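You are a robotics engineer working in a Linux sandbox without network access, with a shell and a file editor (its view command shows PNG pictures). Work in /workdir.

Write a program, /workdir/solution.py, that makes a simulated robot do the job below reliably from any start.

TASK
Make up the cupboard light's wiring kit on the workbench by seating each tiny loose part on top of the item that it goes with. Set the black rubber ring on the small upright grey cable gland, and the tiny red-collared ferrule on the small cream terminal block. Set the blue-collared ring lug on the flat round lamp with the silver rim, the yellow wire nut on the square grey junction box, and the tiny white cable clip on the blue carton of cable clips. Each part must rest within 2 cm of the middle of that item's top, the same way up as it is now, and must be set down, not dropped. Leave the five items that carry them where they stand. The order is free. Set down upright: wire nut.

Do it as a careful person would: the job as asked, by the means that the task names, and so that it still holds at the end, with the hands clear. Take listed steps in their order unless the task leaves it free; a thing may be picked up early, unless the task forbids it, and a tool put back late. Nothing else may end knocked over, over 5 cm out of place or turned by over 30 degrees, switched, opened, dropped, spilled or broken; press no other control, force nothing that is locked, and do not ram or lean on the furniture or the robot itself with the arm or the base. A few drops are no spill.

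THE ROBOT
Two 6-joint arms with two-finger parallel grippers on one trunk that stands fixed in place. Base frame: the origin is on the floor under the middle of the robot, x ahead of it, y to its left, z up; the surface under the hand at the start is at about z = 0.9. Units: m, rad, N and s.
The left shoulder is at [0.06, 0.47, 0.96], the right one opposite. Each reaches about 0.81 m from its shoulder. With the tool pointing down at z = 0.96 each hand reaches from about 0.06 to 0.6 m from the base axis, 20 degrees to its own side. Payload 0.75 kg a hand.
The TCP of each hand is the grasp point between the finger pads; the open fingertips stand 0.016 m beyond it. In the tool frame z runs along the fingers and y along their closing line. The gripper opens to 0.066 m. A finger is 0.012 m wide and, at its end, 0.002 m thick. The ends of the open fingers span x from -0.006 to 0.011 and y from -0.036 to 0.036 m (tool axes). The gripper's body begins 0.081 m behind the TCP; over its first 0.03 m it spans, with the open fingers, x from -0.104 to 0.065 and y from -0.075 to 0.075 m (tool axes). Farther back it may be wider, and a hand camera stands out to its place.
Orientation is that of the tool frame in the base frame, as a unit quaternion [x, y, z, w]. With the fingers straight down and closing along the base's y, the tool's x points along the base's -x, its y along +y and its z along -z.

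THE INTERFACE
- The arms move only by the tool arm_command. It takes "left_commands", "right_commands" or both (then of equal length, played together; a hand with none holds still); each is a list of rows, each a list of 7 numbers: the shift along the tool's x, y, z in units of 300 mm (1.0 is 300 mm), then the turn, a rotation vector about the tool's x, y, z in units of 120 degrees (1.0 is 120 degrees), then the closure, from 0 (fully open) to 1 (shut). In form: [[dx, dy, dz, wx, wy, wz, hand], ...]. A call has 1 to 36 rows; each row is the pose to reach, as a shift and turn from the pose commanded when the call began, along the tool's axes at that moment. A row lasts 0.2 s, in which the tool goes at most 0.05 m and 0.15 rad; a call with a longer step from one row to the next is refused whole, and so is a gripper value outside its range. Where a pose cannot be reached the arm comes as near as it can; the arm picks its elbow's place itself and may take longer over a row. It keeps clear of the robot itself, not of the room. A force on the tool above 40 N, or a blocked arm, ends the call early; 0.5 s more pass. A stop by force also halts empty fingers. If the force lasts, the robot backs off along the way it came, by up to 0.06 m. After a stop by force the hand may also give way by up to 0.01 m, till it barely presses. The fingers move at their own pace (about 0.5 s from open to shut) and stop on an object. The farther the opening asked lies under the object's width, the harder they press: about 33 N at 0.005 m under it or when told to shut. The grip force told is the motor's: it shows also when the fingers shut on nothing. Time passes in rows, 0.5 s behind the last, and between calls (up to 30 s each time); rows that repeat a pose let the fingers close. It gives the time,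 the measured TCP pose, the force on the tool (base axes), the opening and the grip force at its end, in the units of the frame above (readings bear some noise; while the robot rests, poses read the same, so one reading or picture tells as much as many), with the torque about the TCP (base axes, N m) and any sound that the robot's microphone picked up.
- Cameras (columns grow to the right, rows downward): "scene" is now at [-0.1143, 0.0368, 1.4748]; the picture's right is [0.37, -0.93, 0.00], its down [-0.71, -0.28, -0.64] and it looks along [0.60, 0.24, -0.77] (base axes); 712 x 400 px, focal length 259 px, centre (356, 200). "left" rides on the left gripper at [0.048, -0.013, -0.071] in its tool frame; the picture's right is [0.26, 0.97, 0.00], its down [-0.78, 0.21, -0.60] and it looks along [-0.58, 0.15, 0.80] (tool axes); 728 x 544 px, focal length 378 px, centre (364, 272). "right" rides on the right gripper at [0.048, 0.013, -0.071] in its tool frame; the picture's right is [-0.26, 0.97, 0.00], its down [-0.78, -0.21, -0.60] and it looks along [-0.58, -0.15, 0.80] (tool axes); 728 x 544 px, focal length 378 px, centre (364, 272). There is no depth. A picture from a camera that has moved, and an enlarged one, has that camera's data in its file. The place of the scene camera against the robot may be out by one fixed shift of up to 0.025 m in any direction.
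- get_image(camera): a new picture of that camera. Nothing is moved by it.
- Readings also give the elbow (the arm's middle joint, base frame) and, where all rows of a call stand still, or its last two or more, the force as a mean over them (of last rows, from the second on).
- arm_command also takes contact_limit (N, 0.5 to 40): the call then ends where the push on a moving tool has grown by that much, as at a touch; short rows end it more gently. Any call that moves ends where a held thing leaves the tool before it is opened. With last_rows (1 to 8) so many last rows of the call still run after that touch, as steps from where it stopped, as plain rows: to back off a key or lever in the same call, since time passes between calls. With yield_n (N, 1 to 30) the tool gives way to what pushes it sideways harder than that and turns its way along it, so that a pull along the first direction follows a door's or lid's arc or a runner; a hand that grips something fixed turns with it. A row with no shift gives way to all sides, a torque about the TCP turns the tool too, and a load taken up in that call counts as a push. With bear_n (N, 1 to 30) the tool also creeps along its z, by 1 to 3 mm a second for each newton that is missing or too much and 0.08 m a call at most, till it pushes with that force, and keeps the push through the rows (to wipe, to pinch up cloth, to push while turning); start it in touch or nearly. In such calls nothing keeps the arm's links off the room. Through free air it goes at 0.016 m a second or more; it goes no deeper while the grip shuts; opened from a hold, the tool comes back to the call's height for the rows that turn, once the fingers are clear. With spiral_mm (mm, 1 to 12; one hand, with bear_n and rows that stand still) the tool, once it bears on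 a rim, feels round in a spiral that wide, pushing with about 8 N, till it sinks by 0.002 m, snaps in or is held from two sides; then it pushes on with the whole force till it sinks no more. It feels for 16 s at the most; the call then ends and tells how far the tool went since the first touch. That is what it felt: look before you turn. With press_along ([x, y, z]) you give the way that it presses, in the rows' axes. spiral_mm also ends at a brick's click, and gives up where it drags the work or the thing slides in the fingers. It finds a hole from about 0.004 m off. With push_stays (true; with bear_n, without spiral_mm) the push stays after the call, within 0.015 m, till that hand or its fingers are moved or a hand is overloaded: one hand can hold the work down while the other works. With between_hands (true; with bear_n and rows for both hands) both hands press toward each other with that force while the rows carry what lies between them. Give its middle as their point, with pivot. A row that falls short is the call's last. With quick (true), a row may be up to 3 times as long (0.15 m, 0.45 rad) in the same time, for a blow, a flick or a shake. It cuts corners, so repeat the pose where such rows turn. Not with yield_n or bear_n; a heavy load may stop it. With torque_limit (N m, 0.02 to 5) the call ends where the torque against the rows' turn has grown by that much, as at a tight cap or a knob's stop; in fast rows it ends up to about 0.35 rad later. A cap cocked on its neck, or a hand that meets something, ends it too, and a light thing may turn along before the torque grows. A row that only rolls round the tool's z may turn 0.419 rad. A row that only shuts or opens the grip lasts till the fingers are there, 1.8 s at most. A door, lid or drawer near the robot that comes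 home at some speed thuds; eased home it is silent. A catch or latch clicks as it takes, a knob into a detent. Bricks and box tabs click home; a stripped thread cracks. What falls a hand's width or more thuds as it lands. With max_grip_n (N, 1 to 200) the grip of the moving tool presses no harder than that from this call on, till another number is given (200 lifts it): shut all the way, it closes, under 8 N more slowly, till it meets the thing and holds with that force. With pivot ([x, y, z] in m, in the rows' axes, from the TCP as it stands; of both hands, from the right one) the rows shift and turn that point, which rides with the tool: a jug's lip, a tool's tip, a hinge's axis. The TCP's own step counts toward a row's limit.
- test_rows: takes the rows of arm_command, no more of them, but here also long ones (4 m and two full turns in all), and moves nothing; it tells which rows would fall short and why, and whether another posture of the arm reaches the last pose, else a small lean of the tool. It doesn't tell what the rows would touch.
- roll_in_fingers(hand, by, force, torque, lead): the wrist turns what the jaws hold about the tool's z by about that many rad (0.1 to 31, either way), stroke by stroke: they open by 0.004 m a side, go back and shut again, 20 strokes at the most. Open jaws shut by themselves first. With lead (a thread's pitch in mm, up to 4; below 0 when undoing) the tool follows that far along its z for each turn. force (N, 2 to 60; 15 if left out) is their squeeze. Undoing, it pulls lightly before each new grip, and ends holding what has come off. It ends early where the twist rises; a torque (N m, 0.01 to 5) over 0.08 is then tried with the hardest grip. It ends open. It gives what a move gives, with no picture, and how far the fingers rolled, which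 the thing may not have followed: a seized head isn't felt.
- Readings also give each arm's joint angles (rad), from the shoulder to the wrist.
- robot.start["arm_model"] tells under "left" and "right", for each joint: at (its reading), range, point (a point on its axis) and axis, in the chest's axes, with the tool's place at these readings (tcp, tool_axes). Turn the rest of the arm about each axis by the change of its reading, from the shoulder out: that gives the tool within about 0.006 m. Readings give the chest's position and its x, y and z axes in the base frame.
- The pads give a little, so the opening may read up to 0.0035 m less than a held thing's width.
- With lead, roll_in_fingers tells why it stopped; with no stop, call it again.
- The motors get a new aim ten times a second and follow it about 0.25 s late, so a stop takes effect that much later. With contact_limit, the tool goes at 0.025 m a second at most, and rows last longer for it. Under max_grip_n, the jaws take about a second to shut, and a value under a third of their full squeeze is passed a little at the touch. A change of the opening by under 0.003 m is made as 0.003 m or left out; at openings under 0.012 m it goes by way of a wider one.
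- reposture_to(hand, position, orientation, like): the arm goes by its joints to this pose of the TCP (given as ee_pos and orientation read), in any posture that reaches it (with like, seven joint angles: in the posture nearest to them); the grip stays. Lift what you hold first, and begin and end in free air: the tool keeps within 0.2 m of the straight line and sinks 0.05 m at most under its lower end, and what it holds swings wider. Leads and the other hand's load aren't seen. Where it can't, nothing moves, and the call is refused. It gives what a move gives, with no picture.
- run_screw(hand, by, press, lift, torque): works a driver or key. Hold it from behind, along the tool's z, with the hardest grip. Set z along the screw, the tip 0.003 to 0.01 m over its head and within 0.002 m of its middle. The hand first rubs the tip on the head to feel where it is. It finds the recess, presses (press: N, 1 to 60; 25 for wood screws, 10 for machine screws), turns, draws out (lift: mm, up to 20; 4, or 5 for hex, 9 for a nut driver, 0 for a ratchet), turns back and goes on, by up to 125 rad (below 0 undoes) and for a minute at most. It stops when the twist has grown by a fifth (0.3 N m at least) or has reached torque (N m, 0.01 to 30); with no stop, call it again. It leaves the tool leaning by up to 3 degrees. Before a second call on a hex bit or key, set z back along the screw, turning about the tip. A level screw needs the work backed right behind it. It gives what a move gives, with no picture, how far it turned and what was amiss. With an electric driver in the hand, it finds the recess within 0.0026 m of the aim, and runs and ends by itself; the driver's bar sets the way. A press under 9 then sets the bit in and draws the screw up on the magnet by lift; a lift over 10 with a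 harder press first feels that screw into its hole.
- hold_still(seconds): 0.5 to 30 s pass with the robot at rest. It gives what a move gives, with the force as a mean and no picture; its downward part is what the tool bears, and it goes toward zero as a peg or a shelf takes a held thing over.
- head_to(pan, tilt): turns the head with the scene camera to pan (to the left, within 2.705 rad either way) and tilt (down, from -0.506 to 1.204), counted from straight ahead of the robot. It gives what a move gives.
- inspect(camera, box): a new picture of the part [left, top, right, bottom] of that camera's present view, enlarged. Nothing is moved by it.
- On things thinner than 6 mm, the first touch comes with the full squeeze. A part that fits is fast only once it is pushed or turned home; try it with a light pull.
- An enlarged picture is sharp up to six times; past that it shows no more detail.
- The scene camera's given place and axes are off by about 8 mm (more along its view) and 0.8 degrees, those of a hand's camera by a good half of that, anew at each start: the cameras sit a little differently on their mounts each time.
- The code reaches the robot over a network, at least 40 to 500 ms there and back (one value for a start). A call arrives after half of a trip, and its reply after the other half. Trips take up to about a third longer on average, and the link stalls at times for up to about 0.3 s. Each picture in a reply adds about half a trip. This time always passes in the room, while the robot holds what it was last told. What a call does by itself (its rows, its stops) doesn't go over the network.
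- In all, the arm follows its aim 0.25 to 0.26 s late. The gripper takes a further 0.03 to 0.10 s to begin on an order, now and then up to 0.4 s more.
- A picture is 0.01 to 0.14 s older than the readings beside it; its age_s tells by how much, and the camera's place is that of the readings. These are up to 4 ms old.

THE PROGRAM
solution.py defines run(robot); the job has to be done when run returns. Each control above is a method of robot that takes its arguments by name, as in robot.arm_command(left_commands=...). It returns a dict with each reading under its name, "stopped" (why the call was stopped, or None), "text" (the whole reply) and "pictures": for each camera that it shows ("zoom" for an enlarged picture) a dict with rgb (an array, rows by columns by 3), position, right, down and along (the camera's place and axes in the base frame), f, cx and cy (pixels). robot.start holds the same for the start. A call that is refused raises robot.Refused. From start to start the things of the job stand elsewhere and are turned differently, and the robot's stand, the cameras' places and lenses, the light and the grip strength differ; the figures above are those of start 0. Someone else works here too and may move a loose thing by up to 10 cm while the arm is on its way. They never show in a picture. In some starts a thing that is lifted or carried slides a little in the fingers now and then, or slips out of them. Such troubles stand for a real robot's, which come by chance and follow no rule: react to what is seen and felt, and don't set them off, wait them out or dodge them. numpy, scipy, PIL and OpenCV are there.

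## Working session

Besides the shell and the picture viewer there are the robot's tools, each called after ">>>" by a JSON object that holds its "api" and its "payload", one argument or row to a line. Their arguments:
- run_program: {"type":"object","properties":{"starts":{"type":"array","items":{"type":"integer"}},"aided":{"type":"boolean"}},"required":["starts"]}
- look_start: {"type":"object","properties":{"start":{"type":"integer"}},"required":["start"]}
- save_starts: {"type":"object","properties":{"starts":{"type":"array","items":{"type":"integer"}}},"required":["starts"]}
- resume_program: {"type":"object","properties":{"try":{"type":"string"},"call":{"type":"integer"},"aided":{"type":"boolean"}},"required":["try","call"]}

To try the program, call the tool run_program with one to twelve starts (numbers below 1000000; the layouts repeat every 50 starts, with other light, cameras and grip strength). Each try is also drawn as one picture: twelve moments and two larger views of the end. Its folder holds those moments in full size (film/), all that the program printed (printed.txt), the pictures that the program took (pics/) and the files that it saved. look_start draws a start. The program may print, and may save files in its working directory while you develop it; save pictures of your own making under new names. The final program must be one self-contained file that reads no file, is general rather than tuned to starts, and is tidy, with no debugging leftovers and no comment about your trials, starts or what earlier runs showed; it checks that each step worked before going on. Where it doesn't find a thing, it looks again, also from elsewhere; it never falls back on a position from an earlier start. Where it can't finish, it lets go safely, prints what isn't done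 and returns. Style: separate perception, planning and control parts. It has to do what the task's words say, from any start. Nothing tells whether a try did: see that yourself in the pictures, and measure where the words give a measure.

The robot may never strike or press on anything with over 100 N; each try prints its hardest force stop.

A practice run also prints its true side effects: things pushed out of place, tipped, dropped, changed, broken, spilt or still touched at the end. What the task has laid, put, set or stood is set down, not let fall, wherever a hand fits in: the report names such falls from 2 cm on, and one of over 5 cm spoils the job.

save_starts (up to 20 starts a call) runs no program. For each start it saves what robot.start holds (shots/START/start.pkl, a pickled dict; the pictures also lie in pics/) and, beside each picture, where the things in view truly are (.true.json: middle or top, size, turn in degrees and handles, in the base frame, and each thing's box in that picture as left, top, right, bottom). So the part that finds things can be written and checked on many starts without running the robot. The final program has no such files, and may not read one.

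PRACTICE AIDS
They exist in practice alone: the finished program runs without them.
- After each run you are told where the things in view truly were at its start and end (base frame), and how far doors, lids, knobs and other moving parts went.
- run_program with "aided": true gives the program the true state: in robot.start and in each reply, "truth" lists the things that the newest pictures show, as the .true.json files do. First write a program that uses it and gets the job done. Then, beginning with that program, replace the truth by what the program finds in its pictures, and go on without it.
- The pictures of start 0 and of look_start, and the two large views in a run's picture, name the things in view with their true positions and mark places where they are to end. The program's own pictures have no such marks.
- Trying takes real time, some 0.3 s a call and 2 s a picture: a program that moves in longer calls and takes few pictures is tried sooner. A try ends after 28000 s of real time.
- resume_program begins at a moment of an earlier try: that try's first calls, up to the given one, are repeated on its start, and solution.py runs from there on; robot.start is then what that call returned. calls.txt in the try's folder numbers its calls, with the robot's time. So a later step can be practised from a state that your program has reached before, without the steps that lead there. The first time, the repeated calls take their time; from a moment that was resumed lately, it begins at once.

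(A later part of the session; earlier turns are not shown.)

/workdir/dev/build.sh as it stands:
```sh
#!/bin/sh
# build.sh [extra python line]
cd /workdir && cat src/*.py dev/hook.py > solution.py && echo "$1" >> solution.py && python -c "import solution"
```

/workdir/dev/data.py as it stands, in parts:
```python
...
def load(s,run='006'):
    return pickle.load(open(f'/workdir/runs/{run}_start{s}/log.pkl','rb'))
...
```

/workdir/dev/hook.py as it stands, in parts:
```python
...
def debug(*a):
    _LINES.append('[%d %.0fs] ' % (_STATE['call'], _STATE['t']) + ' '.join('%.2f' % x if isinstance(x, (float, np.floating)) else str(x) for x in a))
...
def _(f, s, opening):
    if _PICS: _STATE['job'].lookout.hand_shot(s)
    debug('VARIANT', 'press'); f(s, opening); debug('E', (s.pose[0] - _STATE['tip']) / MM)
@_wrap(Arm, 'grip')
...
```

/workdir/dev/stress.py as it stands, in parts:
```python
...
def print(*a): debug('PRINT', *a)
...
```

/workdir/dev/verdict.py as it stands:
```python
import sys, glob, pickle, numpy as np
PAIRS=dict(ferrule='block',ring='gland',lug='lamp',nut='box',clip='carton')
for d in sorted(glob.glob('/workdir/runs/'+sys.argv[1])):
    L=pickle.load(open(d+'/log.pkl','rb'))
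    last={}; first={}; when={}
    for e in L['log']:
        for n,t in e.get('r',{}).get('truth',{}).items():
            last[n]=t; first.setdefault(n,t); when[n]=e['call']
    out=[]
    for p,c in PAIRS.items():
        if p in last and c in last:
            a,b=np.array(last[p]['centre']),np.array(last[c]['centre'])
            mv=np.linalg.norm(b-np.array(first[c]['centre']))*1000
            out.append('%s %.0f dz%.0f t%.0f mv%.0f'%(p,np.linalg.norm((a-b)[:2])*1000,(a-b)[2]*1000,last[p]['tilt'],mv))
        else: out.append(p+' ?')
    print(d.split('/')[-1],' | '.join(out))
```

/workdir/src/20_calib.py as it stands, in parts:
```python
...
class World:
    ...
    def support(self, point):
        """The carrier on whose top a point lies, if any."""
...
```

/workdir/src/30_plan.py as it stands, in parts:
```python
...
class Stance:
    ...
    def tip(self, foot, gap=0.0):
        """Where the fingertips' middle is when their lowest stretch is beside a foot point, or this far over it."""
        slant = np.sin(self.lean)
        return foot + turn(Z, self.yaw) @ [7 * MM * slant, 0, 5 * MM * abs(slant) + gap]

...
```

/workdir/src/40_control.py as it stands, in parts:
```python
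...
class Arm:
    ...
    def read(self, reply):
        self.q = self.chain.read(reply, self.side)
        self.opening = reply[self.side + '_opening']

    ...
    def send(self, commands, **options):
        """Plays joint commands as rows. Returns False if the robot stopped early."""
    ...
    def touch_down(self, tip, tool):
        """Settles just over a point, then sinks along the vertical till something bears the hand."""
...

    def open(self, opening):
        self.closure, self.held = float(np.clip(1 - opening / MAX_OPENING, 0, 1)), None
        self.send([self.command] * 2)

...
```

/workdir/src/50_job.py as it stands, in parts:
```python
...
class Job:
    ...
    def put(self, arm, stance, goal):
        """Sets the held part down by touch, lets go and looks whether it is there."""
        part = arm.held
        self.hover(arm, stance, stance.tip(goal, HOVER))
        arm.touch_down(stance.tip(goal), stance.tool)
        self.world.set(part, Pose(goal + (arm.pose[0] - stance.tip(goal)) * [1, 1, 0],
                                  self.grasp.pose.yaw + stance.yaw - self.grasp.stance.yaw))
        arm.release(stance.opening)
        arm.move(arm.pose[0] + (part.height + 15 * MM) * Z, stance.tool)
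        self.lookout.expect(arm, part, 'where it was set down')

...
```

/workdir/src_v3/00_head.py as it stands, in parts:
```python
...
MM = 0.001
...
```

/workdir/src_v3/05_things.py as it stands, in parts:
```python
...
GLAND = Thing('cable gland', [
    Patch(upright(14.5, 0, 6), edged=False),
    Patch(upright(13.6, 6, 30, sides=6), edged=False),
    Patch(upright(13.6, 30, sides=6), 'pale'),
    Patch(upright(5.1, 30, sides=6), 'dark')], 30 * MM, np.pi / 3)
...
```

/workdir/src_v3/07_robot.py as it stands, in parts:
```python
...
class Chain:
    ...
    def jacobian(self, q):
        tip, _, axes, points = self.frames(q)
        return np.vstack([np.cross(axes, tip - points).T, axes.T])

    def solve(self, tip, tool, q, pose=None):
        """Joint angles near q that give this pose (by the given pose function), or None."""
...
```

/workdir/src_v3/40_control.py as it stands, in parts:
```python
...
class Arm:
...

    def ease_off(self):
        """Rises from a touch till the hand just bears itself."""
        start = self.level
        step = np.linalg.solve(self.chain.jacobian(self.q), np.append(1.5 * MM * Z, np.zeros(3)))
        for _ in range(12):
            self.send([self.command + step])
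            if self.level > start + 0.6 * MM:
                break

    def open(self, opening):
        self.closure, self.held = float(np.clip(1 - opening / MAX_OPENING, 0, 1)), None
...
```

View /workdir/pics/m.png

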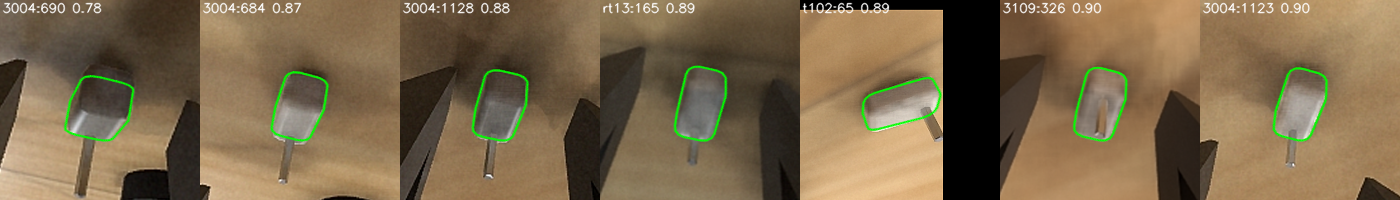

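```bash
cd /workdir; sed -i "s/debug('VARIANT', 'press')/debug('VARIANT', 'two')/" dev/hook.py; sh dev/build.sh "$(cat dev/stress.py)
_CYCLES=48; _PARTS=[RING,RING,NUT,RING,LUG,RING,FERRULE,RING]; _BENCH=0.0; _LEANS=[10,-10,18,-18]"
```

```text
(no output)
```

>>> {"api": "run_program", "payload": {
  "starts": [4008,4060,4114],
  "aided": true
}}

```text
start 4008: the program ran to its end; ended at 2604 s after 1331 calls; force stops 0; side effects: wire ferrule4 tipped; picture: runs/017_start4008/film.png
truly, at the start (base frame, m): wire nut middle [0.394, -0.291, 0.911], turned -39.0 degrees; surface junction box middle [0.48, -0.239, 0.92], turned -1.0 degrees; ring lug middle [0.431, -0.167, 0.903], turned 133.0 degrees; cupboard downlight middle [0.515, -0.04, 0.906], turned 100.0 degrees; wire ferrule middle [0.359, -0.031, 0.903], turned 93.0 degrees; three way terminal strip middle [0.561, 0.146, 0.907], turned 92.0 degrees; grommet middle [0.323, 0.13, 0.903], turned -11.0 degrees; cable gland middle [0.498, 0.101, 0.915], turned 70.0 degrees; cable clip box middle [0.521, 0.27, 0.927], turned -56.0 degrees; front panel dowel middle [0.634, 0.272, 0.931], slid to 0.0 (shut 0.0, open 0.01)
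truly, at the end (base frame, m): wire nut middle [0.483, -0.237, 0.951], turned -114.0 degrees; surface junction box middle [0.48, -0.236, 0.92], turned -1.0 degrees; ring lug middle [0.364, 0.148, 0.903], turned 45.0 degrees; cupboard downlight middle [0.524, -0.033, 0.906], turned 100.0 degrees; three way terminal strip middle [0.571, 0.14, 0.907], turned 93.0 degrees; grommet middle [0.331, -0.032, 0.903], turned -45.0 degrees; cable gland middle [0.54, 0.088, 0.915], turned 48.0 degrees; cable clip box middle [0.521, 0.27, 0.927], turned -56.0 degrees; press-in hinge middle [0.414, -0.753, 0.912], turned -10.0 degrees; press-in hinge middle [0.384, -0.904, 0.912], turned 6.0 degrees; hinge plate screw middle [0.687, -0.132, 0.928], turned to 0.0 degrees (shut 0.0, open 1080.0); glue block middle [0.64, -0.62, 0.915], turned -76.0 degrees; cabinet side panel middle [0.75, 0.05, 0.913], turned -88.0 degrees
truly, parts that move: front panel dowel slides from 0 (shut) to 10 (open) mm: 0 at the start, 0 to 0 on the way, 0 at the end; middle panel dowel slides from 0 (shut) to 10 (open) mm: 0 at the start, 0 to 0 on the way, 0 at the end; hinge plate screw turns from 0 (shut) to 1080 (open) degrees: 0 at the start, 0 to 0 on the way, 0 at the end; moisture meter power button slides from 0 (shut) to 2 (open) mm: -0 at the start, -0 to -0 on the way, -0 at the end; distance meter power button slides from 0 (shut) to 2 (open) mm: -0 at the start, -0 to -0 on the way, -0 at the end; measure button slides from 0 (shut) to 2 (open) mm: -0 at the start, -0 to -0 on the way, -0 at the end; misplaced screw turns from 0 (shut) to 1080 (open) degrees: 1080 at the start, 1080 to 1080 on the way, 1080 at the end; back runner screw turns from 0 (shut) to 1080 (open) degrees: 0 at the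 start, 0 to 0 on the way, 0 at the end
cycles 48

start 4060: the program ran to its end; ended at 3035 s after 1447 calls; force stops 0; side effects: cable gland1 was pushed out of place; picture: runs/017_start4060/film.png
truly, at the start (base frame, m): wire nut middle [0.4, -0.352, 0.911], turned 157.0 degrees; surface junction box middle [0.425, -0.28, 0.92], turned 170.0 degrees; ring lug middle [0.428, -0.188, 0.903], turned 131.0 degrees; cupboard downlight middle [0.445, -0.111, 0.906], turned 177.0 degrees; wire ferrule middle [0.37, -0.098, 0.903], turned 179.0 degrees; three way terminal strip middle [0.564, 0.081, 0.907], turned 102.0 degrees; grommet middle [0.487, 0.167, 0.903], turned 44.0 degrees; cable gland middle [0.52, 0.033, 0.915], turned -173.0 degrees; six millimetre cable clip middle [0.441, 0.189, 0.904], turned -135.0 degrees; cable clip box middle [0.495, 0.284, 0.927], turned -52.0 degrees; hinge plate screw middle [0.687, -0.182, 0.928], turned to 0.0 degrees (shut 0.0, open 1080.0); front panel dowel middle [0.634, 0.222, 0.931], slid to 0.0 (shut 0.0, open 0.01)
truly, at the end (base frame, m): wire nut middle [0.456, -0.192, 0.911], turned 80.0 degrees; surface junction box middle [0.429, -0.273, 0.92], turned 170.0 degrees; ring lug middle [0.381, -0.136, 0.903], turned 90.0 degrees; cupboard downlight middle [0.447, -0.109, 0.906], turned 176.0 degrees; wire ferrule middle [0.569, 0.074, 0.917], turned -45.0 degrees; grommet middle [0.432, 0.005, 0.903], turned 105.0 degrees; cable gland middle [0.552, -0.008, 0.915], turned 172.0 degrees; cable clip box middle [0.495, 0.284, 0.927], turned -52.0 degrees; press-in hinge middle [0.414, -0.803, 0.912], turned -10.0 degrees; cabinet side panel middle [0.75, 0.0, 0.913], turned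 -88.0 degrees; hinge plate screw middle [0.687, -0.182, 0.928], turned to 0.0 degrees (shut 0.0, open 1080.0); glue block middle [0.64, -0.67, 0.915], turned -76.0 degrees; press-in hinge middle [0.384, -0.954, 0.912], turned 6.0 degrees; plinth strip middle [0.65, -0.47, 0.908], turned -88.0 degrees; drawer runner middle [0.838, 0.052, 0.924], turned -88.0 degrees
truly, parts that move: hinge plate screw turns from 0 (shut) to 1080 (open) degrees: 0 at the start, 0 to 0 on the way, 0 at the end; front panel dowel slides from 0 (shut) to 10 (open) mm: 0 at the start, 0 to 0 on the way, 0 at the end; middle panel dowel slides from 0 (shut) to 10 (open) mm: 0 at the start, 0 to 0 on the way, 0 at the end; distance meter power button slides from 0 (shut) to 2 (open) mm: -0 at the start, -0 to -0 on the way, -0 at the end; measure button slides from 0 (shut) to 2 (open) mm: -0 at the start, -0 to -0 on the way, -0 at the end; misplaced screw turns from 0 (shut) to 1080 (open) degrees: 1080 at the start, 1080 to 1080 on the way, 1080 at the end; front runner screw turns from 0 (shut) to 1080 (open) degrees: 0 at the start, 0 to 0 on the way, 0 at the end; back runner screw turns from 0 (shut) to 1080 (open) degrees: 0 at the start, 0 to 0 on the way, 0 at the end
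cycles 48

start 4114: the program ran to its end; ended at 2904 s after 1454 calls; force stops 0; side effects: none; picture: runs/017_start4114/film.png
truly, at the start (base frame, m): wire nut middle [0.393, -0.301, 0.911], turned 150.0 degrees; surface junction box middle [0.464, -0.29, 0.92], turned -11.0 degrees; ring lug middle [0.363, -0.103, 0.903], turned -140.0 degrees; cupboard downlight middle [0.449, -0.036, 0.906], turned -154.0 degrees; wire ferrule middle [0.413, 0.15, 0.903], turned 177.0 degrees; three way terminal strip middle [0.352, 0.053, 0.907], turned -158.0 degrees; grommet middle [0.459, 0.048, 0.903], turned 176.0 degrees; cable gland middle [0.406, 0.096, 0.915], turned -147.0 degrees; six millimetre cable clip middle [0.368, 0.148, 0.904], turned -153.0 degrees; cable clip box middle [0.421, 0.267, 0.927], turned 20.0 degrees; hinge plate screw middle [0.637, -0.132, 0.928], turned to 0.0 degrees (shut 0.0, open 1080.0); hinge plate screw thread middle [0.637, -0.132, 0.923], slid to 0.0 (shut 0.0, open 0.009); front panel dowel middle [0.584, 0.272, 0.931], slid to 0.0 (shut 0.0, open 0.01); plinth strip middle [0.6, -0.42, 0.908], turned -88.0 degrees; misplaced screw middle [0.669, 0.079, 0.917], turned to 1080.0 degrees (shut 0.0, open 1080.0); cam lock middle [0.726, -0.174, 0.918], turned to 0.0 degrees (shut 0.0, open 180.0)
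truly, at the end (base frame, m): wire nut middle [0.466, -0.289, 0.951], turned -166.0 degrees; surface junction box middle [0.468, -0.289, 0.92], turned -11.0 degrees; ring lug middle [0.361, -0.269, 0.903], turned -90.0 degrees; cupboard downlight middle [0.461, -0.022, 0.906], turned -155.0 degrees; three way terminal strip middle [0.354, 0.057, 0.907], turned -158.0 degrees; grommet middle [0.414, 0.158, 0.903], turned -119.0 degrees; cable gland middle [0.421, 0.089, 0.915], turned -120.0 degrees; six millimetre cable clip middle [0.368, 0.148, 0.904], turned -153.0 degrees; cable clip box middle [0.421, 0.267, 0.927], turned 20.0 degrees; press-in hinge middle [0.364, -0.753, 0.912], turned -10.0 degrees; misplaced screw middle [0.669, 0.079, 0.917], turned to 1080.0 degrees (shut 0.0, open 1080.0); cabinet side panel middle [0.7, 0.05, 0.913], turned -88.0 degrees; glue block middle [0.59, -0.62, 0.915], turned -76.0 degrees; press-in hinge middle [0.334, -0.904, 0.912], turned 6.0 degrees; hinge plate screw middle [0.637, -0.132, 0.928], turned to 0.0 degrees (shut 0.0, open 1080.0); front runner screw thread middle [0.777, 0.242, 0.922], slid to 0.0 (shut 0.0, open 0.009)
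truly, parts that move: hinge plate screw turns from 0 (shut) to 1080 (open) degrees: 0 at the start, 0 to 0 on the way, 0 at the end; hinge plate screw thread slides from 0 (shut) to 9 (open) mm: 0 at the start, 0 to 0 on the way, 0 at the end; front panel dowel slides from 0 (shut) to 10 (open) mm: 0 at the start, 0 to 0 on the way, 0 at the end; misplaced screw turns from 0 (shut) to 1080 (open) degrees: 1080 at the start, 1080 to 1080 on the way, 1080 at the end; cam lock turns from 0 (shut) to 180 (open) degrees: 0 at the start, 0 to 0 on the way, 0 at the end; middle panel dowel slides from 0 (shut) to 10 (open) mm: 0 at the start, 0 to 0 on the way, 0 at the end; moisture meter power button slides from 0 (shut) to 2 (open) mm: -0 at the start, -0 to -0 on the way, -0 at the end; distance meter power button slides from 0 (shut) to 2 (open) mm: -0 at the start, -0 to -0 on the way, -0 at the end
cycles 48
```

```bash
cd /workdir; export OMP_NUM_THREADS=1; python dev/t16.py '017_*' 2>&1 | cut -c1-190 | head -60; cd dev; python t24.py '017_*'
```

```text
start4008 185 the wire nut is not where it was. | PART wire nut 0.00 r0 q1.9 r0 q1.3
start4008 1222 GRIP roll 30 G 5.60 T [ 0.4 -0.1 -0.3] AWAY ferrule 0.58 l18 q0.9 l18 q0.9
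start4008 1229 RELEASE roll 29 VARIANT two PT [-0.6 -0.1 -0.4] AWAY ferrule 0.58 l18 q0.9 l18 q0.9
start4114 224 the wire nut is not where it was. | PART wire nut 0.22 r18 q2.0 r18 q1.7
start4114 896 the fingers do not get round the rubber ring. | AWAY rubber ring 0.14 l0 q1.0 l0 q1.3
start4114 1236 the rubber ring has not been gripped. | AWAY rubber ring 1.33 r39 q1.0 r39 q1.8
('ferrule', 'two', False) 9 rolls 1 carrier shift mean 0.0 max 0.0 turn max 0.0 tilt max 0.0 part shift mean 0.7 max 2.2
('ferrule', 'two', True) 9 rolls 0 carrier shift mean 0.3 max 1.0 turn max 0.0 tilt max 0.0 part shift mean 0.3 max 1.4
('lug', 'two', False) 9 rolls 0 carrier shift mean 0.0 max 0.0 turn max 0.0 tilt max 0.0 part shift mean 0.1 max 1.0
('lug', 'two', True) 9 rolls 0 carrier shift mean 0.5 max 4.2 turn max 1.0 tilt max 0.0 part shift mean 0.8 max 3.2
('nut', 'two', False) 7 rolls 0 carrier shift mean 0.0 max 0.0 turn max 0.0 tilt max 0.0 part shift mean 0.4 max 1.0
('nut', 'two', True) 9 rolls 0 carrier shift mean 0.2 max 2.2 turn max 1.0 tilt max 0.0 part shift mean 0.2 max 1.0
('ring', 'two', False) 44 rolls 0 carrier shift mean 0.0 max 0.0 turn max 0.0 tilt max 0.0 part shift mean 0.4 max 1.4
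('ring', 'two', True) 44 rolls 0 carrier shift mean 0.9 max 6.4 turn max 359.0 tilt max 18.0 part shift mean 0.9 max 5.4
ring grips 89 rolls 0 opening [19.6 19.6 20.3 20.9 27.7]
nut grips 16 rolls 0 opening [10.9  11.35 11.8  12.05 12.2 ]
lug grips 18 rolls 0 opening [5.9  6.07 6.3  6.5  6.5 ]
ferrule grips 18 rolls 1 opening [5.6   5.855 6.1   6.33  6.5  ]
('ferrule', 'two', 6) 9 mean [0.6 0.3 0.3 0.  0.  0.8] max [2.2 1.4 1.  0.  0.  2.2]
('lug', 'two', 6) 9 mean [1.  0.1 0.1 0.4 0.  1.2] max [4.2 1.  1.  3.6 0.  4.1]
('nut', 'two', 6) 9 mean [0.6 0.1 0.1 0.2 0.  0.9] max [1.4 1.  1.  1.4 0.  2.2]
('ring', 'two', 6) 44 mean [2.4 0.6 0.8 0.7 0.5 2.6] max [5.  2.2 3.5 4.7 5.8 6.7]
```

```bash
cd /workdir/dev; export OMP_NUM_THREADS=1; python - <<'E'
import glob,pickle,re,numpy as np
for pat in ('01[013]_*','016_*','017_*'):
    rows=[]
    for d in sorted(glob.glob('/workdir/runs/'+pat)):
        R={e['call']:e for e in pickle.load(open(d+'/log.pkl','rb'))['log'] if 'r' in e}; cur=''
        for l in open(d+'/debug.txt'):
            m=re.match(r'\[(\d+) \d+s\] (.*)',l)
            if not m: continue
            c,l=int(m[1]),m[2]
            if l.startswith(('PART','AWAY','RELAY')): cur=l
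            if l.startswith('PT') and cur.startswith('PART') and 'ring' in cur and 'lug' not in cur:
                a=max(k for k in R if k<c-2 and R[k]['name']=='get_image'); e=min(k for k in R if k>c+2 and R[k]['name']=='get_image')
                t=lambda ks:[R[k]['r']['truth'].get('gland',{}).get('tilt',-1) for k in ks]
                rows.append((max(t(range(a,e+1))),t(range(c-2,e+1)),cur[16:],l))
    print(pat,len(rows),sorted(r[0] for r in rows))
    for r in sorted(rows,key=lambda r:-r[0])[:5]:
        if r[0]>3: print('   ',*r[1:])
E
```

```text
01[013]_* 10 [0, 0, 0, 0, 0, 0, 0, 0, 0, 0]
016_* 16 [0, 0, 0, 0, 0, 1, 3, 5, 6, 6, 7, 7, 12, 13, 15, 18]
    [0, 0, 0, 6, 6, 18, 0, 0]  0.25 l18 q1.0 l18 q1.6 PT [ 1.6 -0.   0.3]
    [0, 0, 0, 6, 7, 15, 0, 0]  0.20 l18 q1.9 l18 q1.1 PT [ 2.1 -1.4  0.5]
    [0, 0, 0, 2, 1, 13, 0, 0]  0.04 l0 q1.2 l0 q1.2 PT [0.4 1.  0.3]
    [0, 0, 0, 1, 0, 12, 0, 0]  0.02 l0 q1.5 l0 q1.3 PT [ 1.7 -1.  -0.2]
    [0, 0, 0, 7, 7, 0, 0, 0]  0.07 l10 q1.1 l10 q1.4 PT [ 1.8 -1.9  0.2]
017_* 44 [0, 0, 0, 0, 0, 0, 0, 0, 0, 0, 0, 0, 0, 0, 0, 0, 0, 0, 0, 0, 0, 0, 0, 0, 0, 0, 0, 0, 0, 0, 1, 1, 1, 1, 2, 6, 7, 7, 9, 16, 17, 17, 17, 18]
    [0, 0, 0, 6, 18, 0, 0]  0.23 l18 q1.4 l18 q1.0 PT [ 0.8 -2.2 -1.3]
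    [0, 0, 0, 6, 17, 0, 0]  0.20 l18 q1.6 l18 q1.1 PT [ 1.5 -1.8 -1.5]
    [0, 0, 0, 7, 17, 0, 0]  0.77 l32 q1.2 l32 q0.9 PT [ 1.7 -0.2 -0.2]
    [0, 0, 0, 8, 17, 0, 0]  0.77 l32 q1.1 l32 q0.9 PT [ 1.6 -0.9  0.3]
    [0, 0, 0, 6, 16, 0, 0]  0.28 l18 q2.2 l18 q1.1 PT [ 1.9 -1.4 -1.4]
```

```bash
cd /workdir/dev; export OMP_NUM_THREADS=1; python - <<'E'
import glob,pickle,re,numpy as np
np.set_printoptions(precision=1,suppress=True,linewidth=200)
rows=[]; moved=[]
for d in sorted(glob.glob('/workdir/runs/01[013-7]_*')):
    R={e['call']:e for e in pickle.load(open(d+'/log.pkl','rb'))['log'] if 'r' in e}; cur=''
    def T(c,n):
        for k in range(c,0,-1):
            if n in R[k]['r']['truth']: return R[k]['r']['truth'][n]
    for l in open(d+'/debug.txt'):
        m=re.match(r'\[(\d+) \d+s\] (.*)',l)
        if not m: continue
        c,l=int(m[1]),m[2]
        if l.startswith(('PART','AWAY','RELAY')): cur=l; part=re.sub(r' \d.*','',l).split()[-1]
        if l.startswith('G '): g=c
        if l.startswith('PT'):
            v=np.array(re.findall(r'-?\d+\.\d*',l),float)[:3]; a,b=T(g+1,part),T(c-3,part)
            if a and b: rows.append((d[-9:],c,part,v[2],a['tilt'],b['tilt']))
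z=np.array([r[3] for r in rows]); print(len(z),np.percentile(z,[0,1,5,50,95,99,100]))
print([r for r in rows if r[3]>2.2 or abs(r[4]-r[5])>4])
E
```

```text
600 [-1.6 -1.3 -0.8  0.1  1.1  2.   2.8]
[('start2001', 324, 'ferrule', np.float64(2.8), 60, 60)]
```

```bash
cd /workdir; python - <<'E'
p='src/40_control.py'; s=open(p).read()
s=s.replace('''    def open(self, opening):''','''    def ease_off(self):
        """Rises from a touch till the hand just bears itself."""
        start = self.level
        step = np.linalg.solve(self.chain.jacobian(self.q), np.append(1.5 * MM * Z, np.zeros(3)))
        for _ in range(12):
            self.send([self.command + step])
            if self.level > start + 0.6 * MM:
                break

    def open(self, opening):''')
open(p,'w').write(s)
p='src/50_job.py'; s=open(p).read()
s=s.replace('''        arm.touch_down(stance.tip(goal), stance.tool)
''','''        arm.touch_down(stance.tip(goal), stance.tool)
        if self.world.support(goal) is GLAND:
            arm.ease_off()      # fingers that opened on its narrow top would tilt it
''')
open(p,'w').write(s)
E
sh dev/build.sh "_FAULTS += ['moved:gland','moved:carton','stop:lug','stop:ferrule','drop:nut']"; cp -r src src_v4
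```

```text
(no output)
```

>>> {"api": "run_program", "payload": {
  "starts": [5000,5061,5116,5168],
  "aided": true
}}

```text
start 5000: the program ran to its end; ended at 582 s after 324 calls; force stops 0; side effects: wire nut6 tipped; picture: runs/018_start5000/film.png
truly, at the start (base frame, m): surface junction box middle [0.464, -0.164, 0.92], turned -3.0 degrees; ring lug middle [0.28, 0.051, 0.903], turned -114.0 degrees; cupboard downlight middle [0.437, -0.019, 0.906], turned 91.0 degrees; three way terminal strip middle [0.423, 0.191, 0.907], turned -136.0 degrees; grommet middle [0.452, 0.235, 0.903], turned 10.0 degrees; cable gland middle [0.415, 0.129, 0.915], turned -145.0 degrees; six millimetre cable clip middle [0.312, 0.178, 0.904], turned 9.0 degrees; cable clip box middle [0.395, 0.327, 0.927], turned -82.0 degrees; press-in hinge middle [0.364, -0.703, 0.912], turned -10.0 degrees; press-in hinge middle [0.334, -0.854, 0.912], turned 6.0 degrees; glue block middle [0.59, -0.57, 0.915], turned -76.0 degrees; front panel dowel middle [0.584, 0.322, 0.931], slid to 0.0 (shut 0.0, open 0.01); seated hinge middle [0.49, -0.943, 0.919], turned -89.0 degrees; middle panel dowel middle [0.664, 0.324, 0.931], slid to 0.0 (shut 0.0, open 0.01); misplaced screw middle [0.669, 0.129, 0.917], turned to 1080.0 degrees (shut 0.0, open 1080.0); bored door middle [0.65, -0.84, 0.909], turned -89.0 degrees
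truly, at the end (base frame, m): wire nut middle [0.457, -0.163, 0.945], turned 38.0 degrees; surface junction box middle [0.459, -0.169, 0.92], turned -3.0 degrees; cupboard downlight middle [0.438, -0.017, 0.906], turned 91.0 degrees; three way terminal strip middle [0.421, 0.192, 0.907], turned -136.0 degrees; grommet middle [0.417, 0.128, 0.933], turned 27.0 degrees; cable gland middle [0.416, 0.128, 0.915], turned -144.0 degrees; six millimetre cable clip middle [0.393, 0.327, 0.959], turned 15.0 degrees; cable clip box middle [0.395, 0.327, 0.927], turned -82.0 degrees; press-in hinge middle [0.364, -0.703, 0.912], turned -10.0 degrees; moisture meter power button middle [0.347, 0.745, 0.929], slid to -0.0 (shut 0.0, open 0.002); moisture meter middle [0.377, 0.751, 0.913], turned -78.0 degrees; distance meter middle [0.37, 0.84, 0.914], turned -96.0 degrees; press-in hinge middle [0.334, -0.854, 0.912], turned 6.0 degrees; glue block middle [0.59, -0.57, 0.915], turned -76.0 degrees; oak worktop offcut middle [0.64, 0.54, 0.914], turned -88.0 degrees; bar handle middle [0.4, -0.95, 0.905], turned -20.0 degrees
truly, parts that move: front panel dowel slides from 0 (shut) to 10 (open) mm: 0 at the start, 0 to 0 on the way, 0 at the end; middle panel dowel slides from 0 (shut) to 10 (open) mm: 0 at the start, 0 to 0 on the way, 0 at the end; misplaced screw turns from 0 (shut) to 1080 (open) degrees: 1080 at the start, 1080 to 1080 on the way, 1080 at the end; moisture meter power button slides from 0 (shut) to 2 (open) mm: -0 at the start, -0 to -0 on the way, -0 at the end; distance meter power button slides from 0 (shut) to 2 (open) mm: -0 at the start, -0 to -0 on the way, -0 at the end; measure button slides from 0 (shut) to 2 (open) mm: -0 at the start, -0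 to -0 on the way, -0 at the end; hinge plate screw turns from 0 (shut) to 1080 (open) degrees: 0 at the start, 0 to 0 on the way, 0 at the end; hinge plate screw thread slides from 0 (shut) to 9 (open) mm: 0 at the start, 0 to 0 on the way, 0 at the end
Trouble: the ferrule is not where it was.
Trouble: the cable gland is not where it was.
Trouble: the wire nut has slipped from the fingers.
Trouble: the wire nut is not between the fingers.

start 5061: the program ran to its end; ended at 871 s after 523 calls; force stops 0; side effects: wire nut6 tipped; wire nut6 was dropped, not set down; picture: runs/018_start5061/film.png
truly, at the start (base frame, m): wire nut middle [0.355, -0.183, 0.911], turned 132.0 degrees; surface junction box middle [0.528, -0.255, 0.92], turned 74.0 degrees; ring lug middle [0.432, -0.217, 0.903], turned 83.0 degrees; cupboard downlight middle [0.432, -0.12, 0.906], turned -109.0 degrees; wire ferrule middle [0.335, 0.012, 0.903], turned -72.0 degrees; three way terminal strip middle [0.527, 0.052, 0.907], turned 165.0 degrees; grommet middle [0.356, 0.076, 0.903], turned -98.0 degrees; cable gland middle [0.531, 0.004, 0.915], turned -101.0 degrees; six millimetre cable clip middle [0.45, 0.213, 0.904], turned -124.0 degrees; cable clip box middle [0.481, 0.315, 0.927], turned -137.0 degrees; front panel dowel middle [0.634, 0.272, 0.931], slid to 0.0 (shut 0.0, open 0.01)
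truly, at the end (base frame, m): wire nut middle [0.446, -0.215, 0.905], turned -171.0 degrees; surface junction box middle [0.528, -0.255, 0.92], turned 74.0 degrees; ring lug middle [0.429, -0.115, 0.915], turned 89.0 degrees; cupboard downlight middle [0.427, -0.12, 0.906], turned -110.0 degrees; wire ferrule middle [0.527, 0.051, 0.917], turned -45.0 degrees; three way terminal strip middle [0.528, 0.051, 0.907], turned 165.0 degrees; grommet middle [0.528, 0.003, 0.933], turned -79.0 degrees; cable gland middle [0.533, 0.005, 0.915], turned -99.0 degrees; cable clip box middle [0.482, 0.315, 0.927], turned -137.0 degrees; moisture meter power button middle [0.396, 0.695, 0.929], slid to -0.0 (shut 0.0, open 0.002); moisture meter middle [0.427, 0.702, 0.913], turned -78.0 degrees; press-in hinge middle [0.414, -0.753, 0.912], turned -10.0 degrees; distance meter power button middle [0.393, 0.793, 0.931], slid to -0.0 (shut 0.0, open 0.002); measure button middle [0.423, 0.79, 0.931], slid to -0.0 (shut 0.0, open 0.002); distance meter middle [0.42, 0.79, 0.914], turned -96.0 degrees; press-in hinge middle [0.384, -0.904, 0.912], turned 6.0 degrees
truly, parts that move: front panel dowel slides from 0 (shut) to 10 (open) mm: 0 at the start, 0 to 0 on the way, 0 at the end; moisture meter power button slides from 0 (shut) to 2 (open) mm: -0 at the start, -0 to -0 on the way, -0 at the end; middle panel dowel slides from 0 (shut) to 10 (open) mm: 0 at the start, 0 to 0 on the way, 0 at the end; hinge plate screw turns from 0 (shut) to 1080 (open) degrees: 0 at the start, 0 to 0 on the way, 0 at the end; distance meter power button slides from 0 (shut) to 2 (open) mm: -0 at the start, -0 to -0 on the way, -0 at the end; measure button slides from 0 (shut) to 2 (open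) mm: -0 at the start, -0 to -0 on the way, -0 at the end; misplaced screw turns from 0 (shut) to 1080 (open) degrees: 1080 at the start, 1080 to 1080 on the way, 1080 at the end; back runner screw turns from 0 (shut) to 1080 (open) degrees: 0 at the start, 0 to 0 on the way, 0 at the end
Trouble: the rubber ring is not where it was.
Trouble: the cable gland is not where it was.
Trouble: the wire nut has slipped from the fingers.
Trouble: the wire nut is not found.
Trouble: the wire nut is not found.
Trouble: the wire nut is not found.
Trouble: the wire nut is not found.
Trouble: the wire nut is not found.
Not done: the wire nut is not on the junction box.

start 5116: the program ran to its end; ended at 716 s after 435 calls; force stops 0; side effects: wire nut6 tipped; wire nut6 was dropped, not set down; picture: runs/018_start5116/film.png
truly, at the start (base frame, m): wire nut middle [0.426, -0.086, 0.911], turned -178.0 degrees; surface junction box middle [0.521, -0.263, 0.92], turned 7.0 degrees; ring lug middle [0.407, -0.023, 0.903], turned -137.0 degrees; cupboard downlight middle [0.525, -0.125, 0.906], turned 3.0 degrees; wire ferrule middle [0.329, -0.057, 0.903], turned -154.0 degrees; three way terminal strip middle [0.483, -0.006, 0.907], turned 136.0 degrees; grommet middle [0.414, 0.092, 0.903], turned 90.0 degrees; cable gland middle [0.495, 0.064, 0.915], turned 102.0 degrees; six millimetre cable clip middle [0.338, 0.148, 0.904], turned -42.0 degrees; cable clip box middle [0.461, 0.266, 0.927], turned 20.0 degrees; front panel dowel middle [0.634, 0.222, 0.931], slid to 0.0 (shut 0.0, open 0.01); hinge plate screw middle [0.687, -0.182, 0.928], turned to 0.0 degrees (shut 0.0, open 1080.0)
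truly, at the end (base frame, m): wire nut middle [0.477, -0.167, 0.905], turned 17.0 degrees; surface junction box middle [0.521, -0.263, 0.92], turned 7.0 degrees; ring lug middle [0.521, -0.128, 0.915], turned -150.0 degrees; cupboard downlight middle [0.526, -0.124, 0.906], turned 3.0 degrees; wire ferrule middle [0.481, -0.005, 0.917], turned -149.0 degrees; three way terminal strip middle [0.484, -0.006, 0.907], turned 136.0 degrees; grommet middle [0.495, 0.067, 0.933], turned 102.0 degrees; cable gland middle [0.497, 0.063, 0.915], turned 101.0 degrees; cable clip box middle [0.461, 0.266, 0.927], turned 20.0 degrees; moisture meter middle [0.427, 0.651, 0.913], turned -78.0 degrees; distance meter middle [0.42, 0.74, 0.914], turned -96.0 degrees; press-in hinge middle [0.414, -0.803, 0.912], turned -10.0 degrees; rubber mallet middle [0.395, 0.911, 0.927], turned -87.0 degrees; glue block middle [0.64, -0.67, 0.915], turned -76.0 degrees; press-in hinge middle [0.384, -0.954, 0.912], turned 6.0 degrees; plinth strip middle [0.65, -0.47, 0.908], turned -88.0 degrees
truly, parts that move: front panel dowel slides from 0 (shut) to 10 (open) mm: 0 at the start, 0 to 0 on the way, 0 at the end; hinge plate screw turns from 0 (shut) to 1080 (open) degrees: 0 at the start, 0 to 0 on the way, 0 at the end; middle panel dowel slides from 0 (shut) to 10 (open) mm: 0 at the start, 0 to 0 on the way, 0 at the end; moisture meter power button slides from 0 (shut) to 2 (open) mm: -0 at the start, -0 to -0 on the way, -0 at the end; cam lock turns from 0 (shut) to 180 (open) degrees: 0 at the start, 0 to 0 on the way, 0 at the end; misplaced screw turns from 0 (shut) to 1080 (open) degrees: 1080 at the start, 1080 to 1080 on the way, 1080 at the end; hinge plate screw thread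 slides from 0 (shut) to 9 (open) mm: 0 at the start, 0 to 0 on the way, 0 at the end; front runner screw turns from 0 (shut) to 1080 (open) degrees: 0 at the start, 0 to 0 on the way, 0 at the end
Trouble: the cable gland is not where it was.
Trouble: the wire nut is not where it was.
Trouble: the wire nut has slipped from the fingers.
Trouble: the wire nut is not found.
Trouble: the wire nut is not found.
Trouble: the wire nut is not found.
Trouble: the wire nut is not found.
Not done: the wire nut is not on the junction box.

start 5168: the program ran to its end; ended at 887 s after 534 calls; force stops 0; side effects: wire nut6 tipped; wire nut6 was dropped, not set down; picture: runs/018_start5168/film.png
truly, at the start (base frame, m): wire nut middle [0.338, -0.148, 0.911], turned -65.0 degrees; surface junction box middle [0.452, -0.19, 0.92], turned 100.0 degrees; ring lug middle [0.311, 0.058, 0.903], turned 165.0 degrees; cupboard downlight middle [0.421, -0.086, 0.906], turned -23.0 degrees; wire ferrule middle [0.364, -0.002, 0.903], turned 72.0 degrees; three way terminal strip middle [0.472, 0.005, 0.907], turned -40.0 degrees; grommet middle [0.461, 0.194, 0.903], turned 14.0 degrees; cable gland middle [0.441, 0.101, 0.915], turned -119.0 degrees; six millimetre cable clip middle [0.416, 0.178, 0.904], turned 173.0 degrees; cable clip box middle [0.43, 0.289, 0.927], turned -151.0 degrees; front panel dowel middle [0.584, 0.272, 0.931], slid to 0.0 (shut 0.0, open 0.01); hinge plate screw middle [0.637, -0.131, 0.928], turned to 0.0 degrees (shut 0.0, open 1080.0); middle panel dowel middle [0.664, 0.274, 0.931], slid to 0.0 (shut 0.0, open 0.01); misplaced screw middle [0.669, 0.079, 0.917], turned to 1080.0 degrees (shut 0.0, open 1080.0);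 cabinet side panel middle [0.7, 0.05, 0.913], turned -88.0 degrees
truly, at the end (base frame, m): wire nut middle [0.337, -0.168, 0.905], turned -79.0 degrees; surface junction box middle [0.452, -0.19, 0.92], turned 100.0 degrees; ring lug middle [0.42, -0.082, 0.915], turned 121.0 degrees; cupboard downlight middle [0.422, -0.087, 0.906], turned -24.0 degrees; wire ferrule middle [0.475, 0.003, 0.917], turned 135.0 degrees; three way terminal strip middle [0.473, 0.003, 0.907], turned -41.0 degrees; grommet middle [0.441, 0.101, 0.933], turned -16.0 degrees; cable gland middle [0.442, 0.099, 0.915], turned -119.0 degrees; cable clip box middle [0.43, 0.289, 0.927], turned -151.0 degrees; moisture meter power button middle [0.346, 0.695, 0.929], slid to -0.0 (shut 0.0, open 0.002); moisture meter middle [0.377, 0.702, 0.913], turned -78.0 degrees; press-in hinge middle [0.364, -0.753, 0.912], turned -10.0 degrees; distance meter power button middle [0.343, 0.793, 0.931], slid to -0.0 (shut 0.0, open 0.002); measure button middle [0.373, 0.79, 0.931], slid to -0.0 (shut 0.0, open 0.002); distance meter middle [0.37, 0.79, 0.914], turned -96.0 degrees; glue block middle [0.59, -0.62, 0.915], turned -76.0 degrees
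truly, parts that move: front panel dowel slides from 0 (shut) to 10 (open) mm: 0 at the start, 0 to 0 on the way, 0 at the end; hinge plate screw turns from 0 (shut) to 1080 (open) degrees: 0 at the start, 0 to 0 on the way, 0 at the end; middle panel dowel slides from 0 (shut) to 10 (open) mm: 0 at the start, 0 to 0 on the way, 0 at the end; misplaced screw turns from 0 (shut) to 1080 (open) degrees: 1080 at the start, 1080 to 1080 on the way, 1080 at the end; moisture meter power button slides from 0 (shut) to 2 (open) mm: -0 at the start, -0 to -0 on the way, -0 at the end; distance meter power button slides from 0 (shut) to 2 (open) mm: -0 at the start, -0 to -0 on the way, -0 at the end; measure button slides from 0 (shut) to 2 (open) mm: -0 at the start, -0 to -0 on the way, -0 at the end; hinge plate screw thread slides from 0 (shut) to 9 (open) mm: 0 at the start, 0 to 0 on the way, 0 at the end
Trouble: the cable gland is not where it was.
Trouble: the rubber ring is not where it was.
Trouble: the wire nut has slipped from the fingers.
Trouble: the wire nut is not found.
Trouble: the wire nut is not found.
Trouble: the wire nut is not found.
Trouble: the wire nut is not found.
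Trouble: the wire nut is not found.
Not done: the wire nut is not on the junction box.
```

```bash
cd /workdir; python dev/verdict.py '018_*'; grep -h -E "FAULT|STOP" runs/018_*/debug.txt | cut -c1-90 | head -8; for f in src/*.py; do awk -v f=$f 'length>120{print f":"NR": "length}' $f; done; python -m pyflakes --version; python -m pycodestyle --version; python -m flake8 --version
```

```text
018_start5000 ferrule 3 dz10 t0 mv2 | ring 1 dz18 t0 mv1 | lug 6 dz9 t0 mv2 | nut 6 dz25 t98 mv7 | clip 2 dz32 t0 mv0
018_start5061 ferrule 1 dz10 t0 mv1 | ring 5 dz18 t0 mv2 | lug 5 dz9 t0 mv5 | nut 91 dz-15 t98 mv0 | clip 1 dz32 t0 mv1
018_start5116 ferrule 3 dz10 t0 mv1 | ring 4 dz18 t0 mv2 | lug 6 dz9 t0 mv1 | nut 106 dz-15 t98 mv0 | clip 3 dz32 t0 mv0
018_start5168 ferrule 2 dz10 t0 mv2 | ring 2 dz18 t0 mv2 | lug 5 dz9 t0 mv1 | nut 117 dz-15 t98 mv0 | clip 2 dz32 t0 mv0
[45 84s] FAULT stop:ferrule
[46 85s] STOP stopped in row 2 (left hand): the force on the tool changed by as much as wa
[70 124s] FAULT moved:gland
[141 249s] FAULT stop:lug
[142 250s] STOP stopped in row 1 (right hand): the force on the tool changed by as much as
[172 300s] FAULT drop:nut
[32 64s] FAULT stop:ferrule
[33 65s] STOP stopped in row 1 (left hand): the force on the tool changed by as much as wa
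src/10_percep.py:161: 121
src/10_percep.py:228: 126
src/10_percep.py:272: 124
src/25_lookout.py:29: 123
src/25_lookout.py:55: 122
src/25_lookout.py:93: 140
src/30_plan.py:13: 122
src/30_plan.py:14: 122
src/30_plan.py:151: 122
src/30_plan.py:216: 125
src/50_job.py:76: 122
python3.13: No module named pyflakes
python3.13: No module named pycodestyle
python3.13: No module named flake8
```

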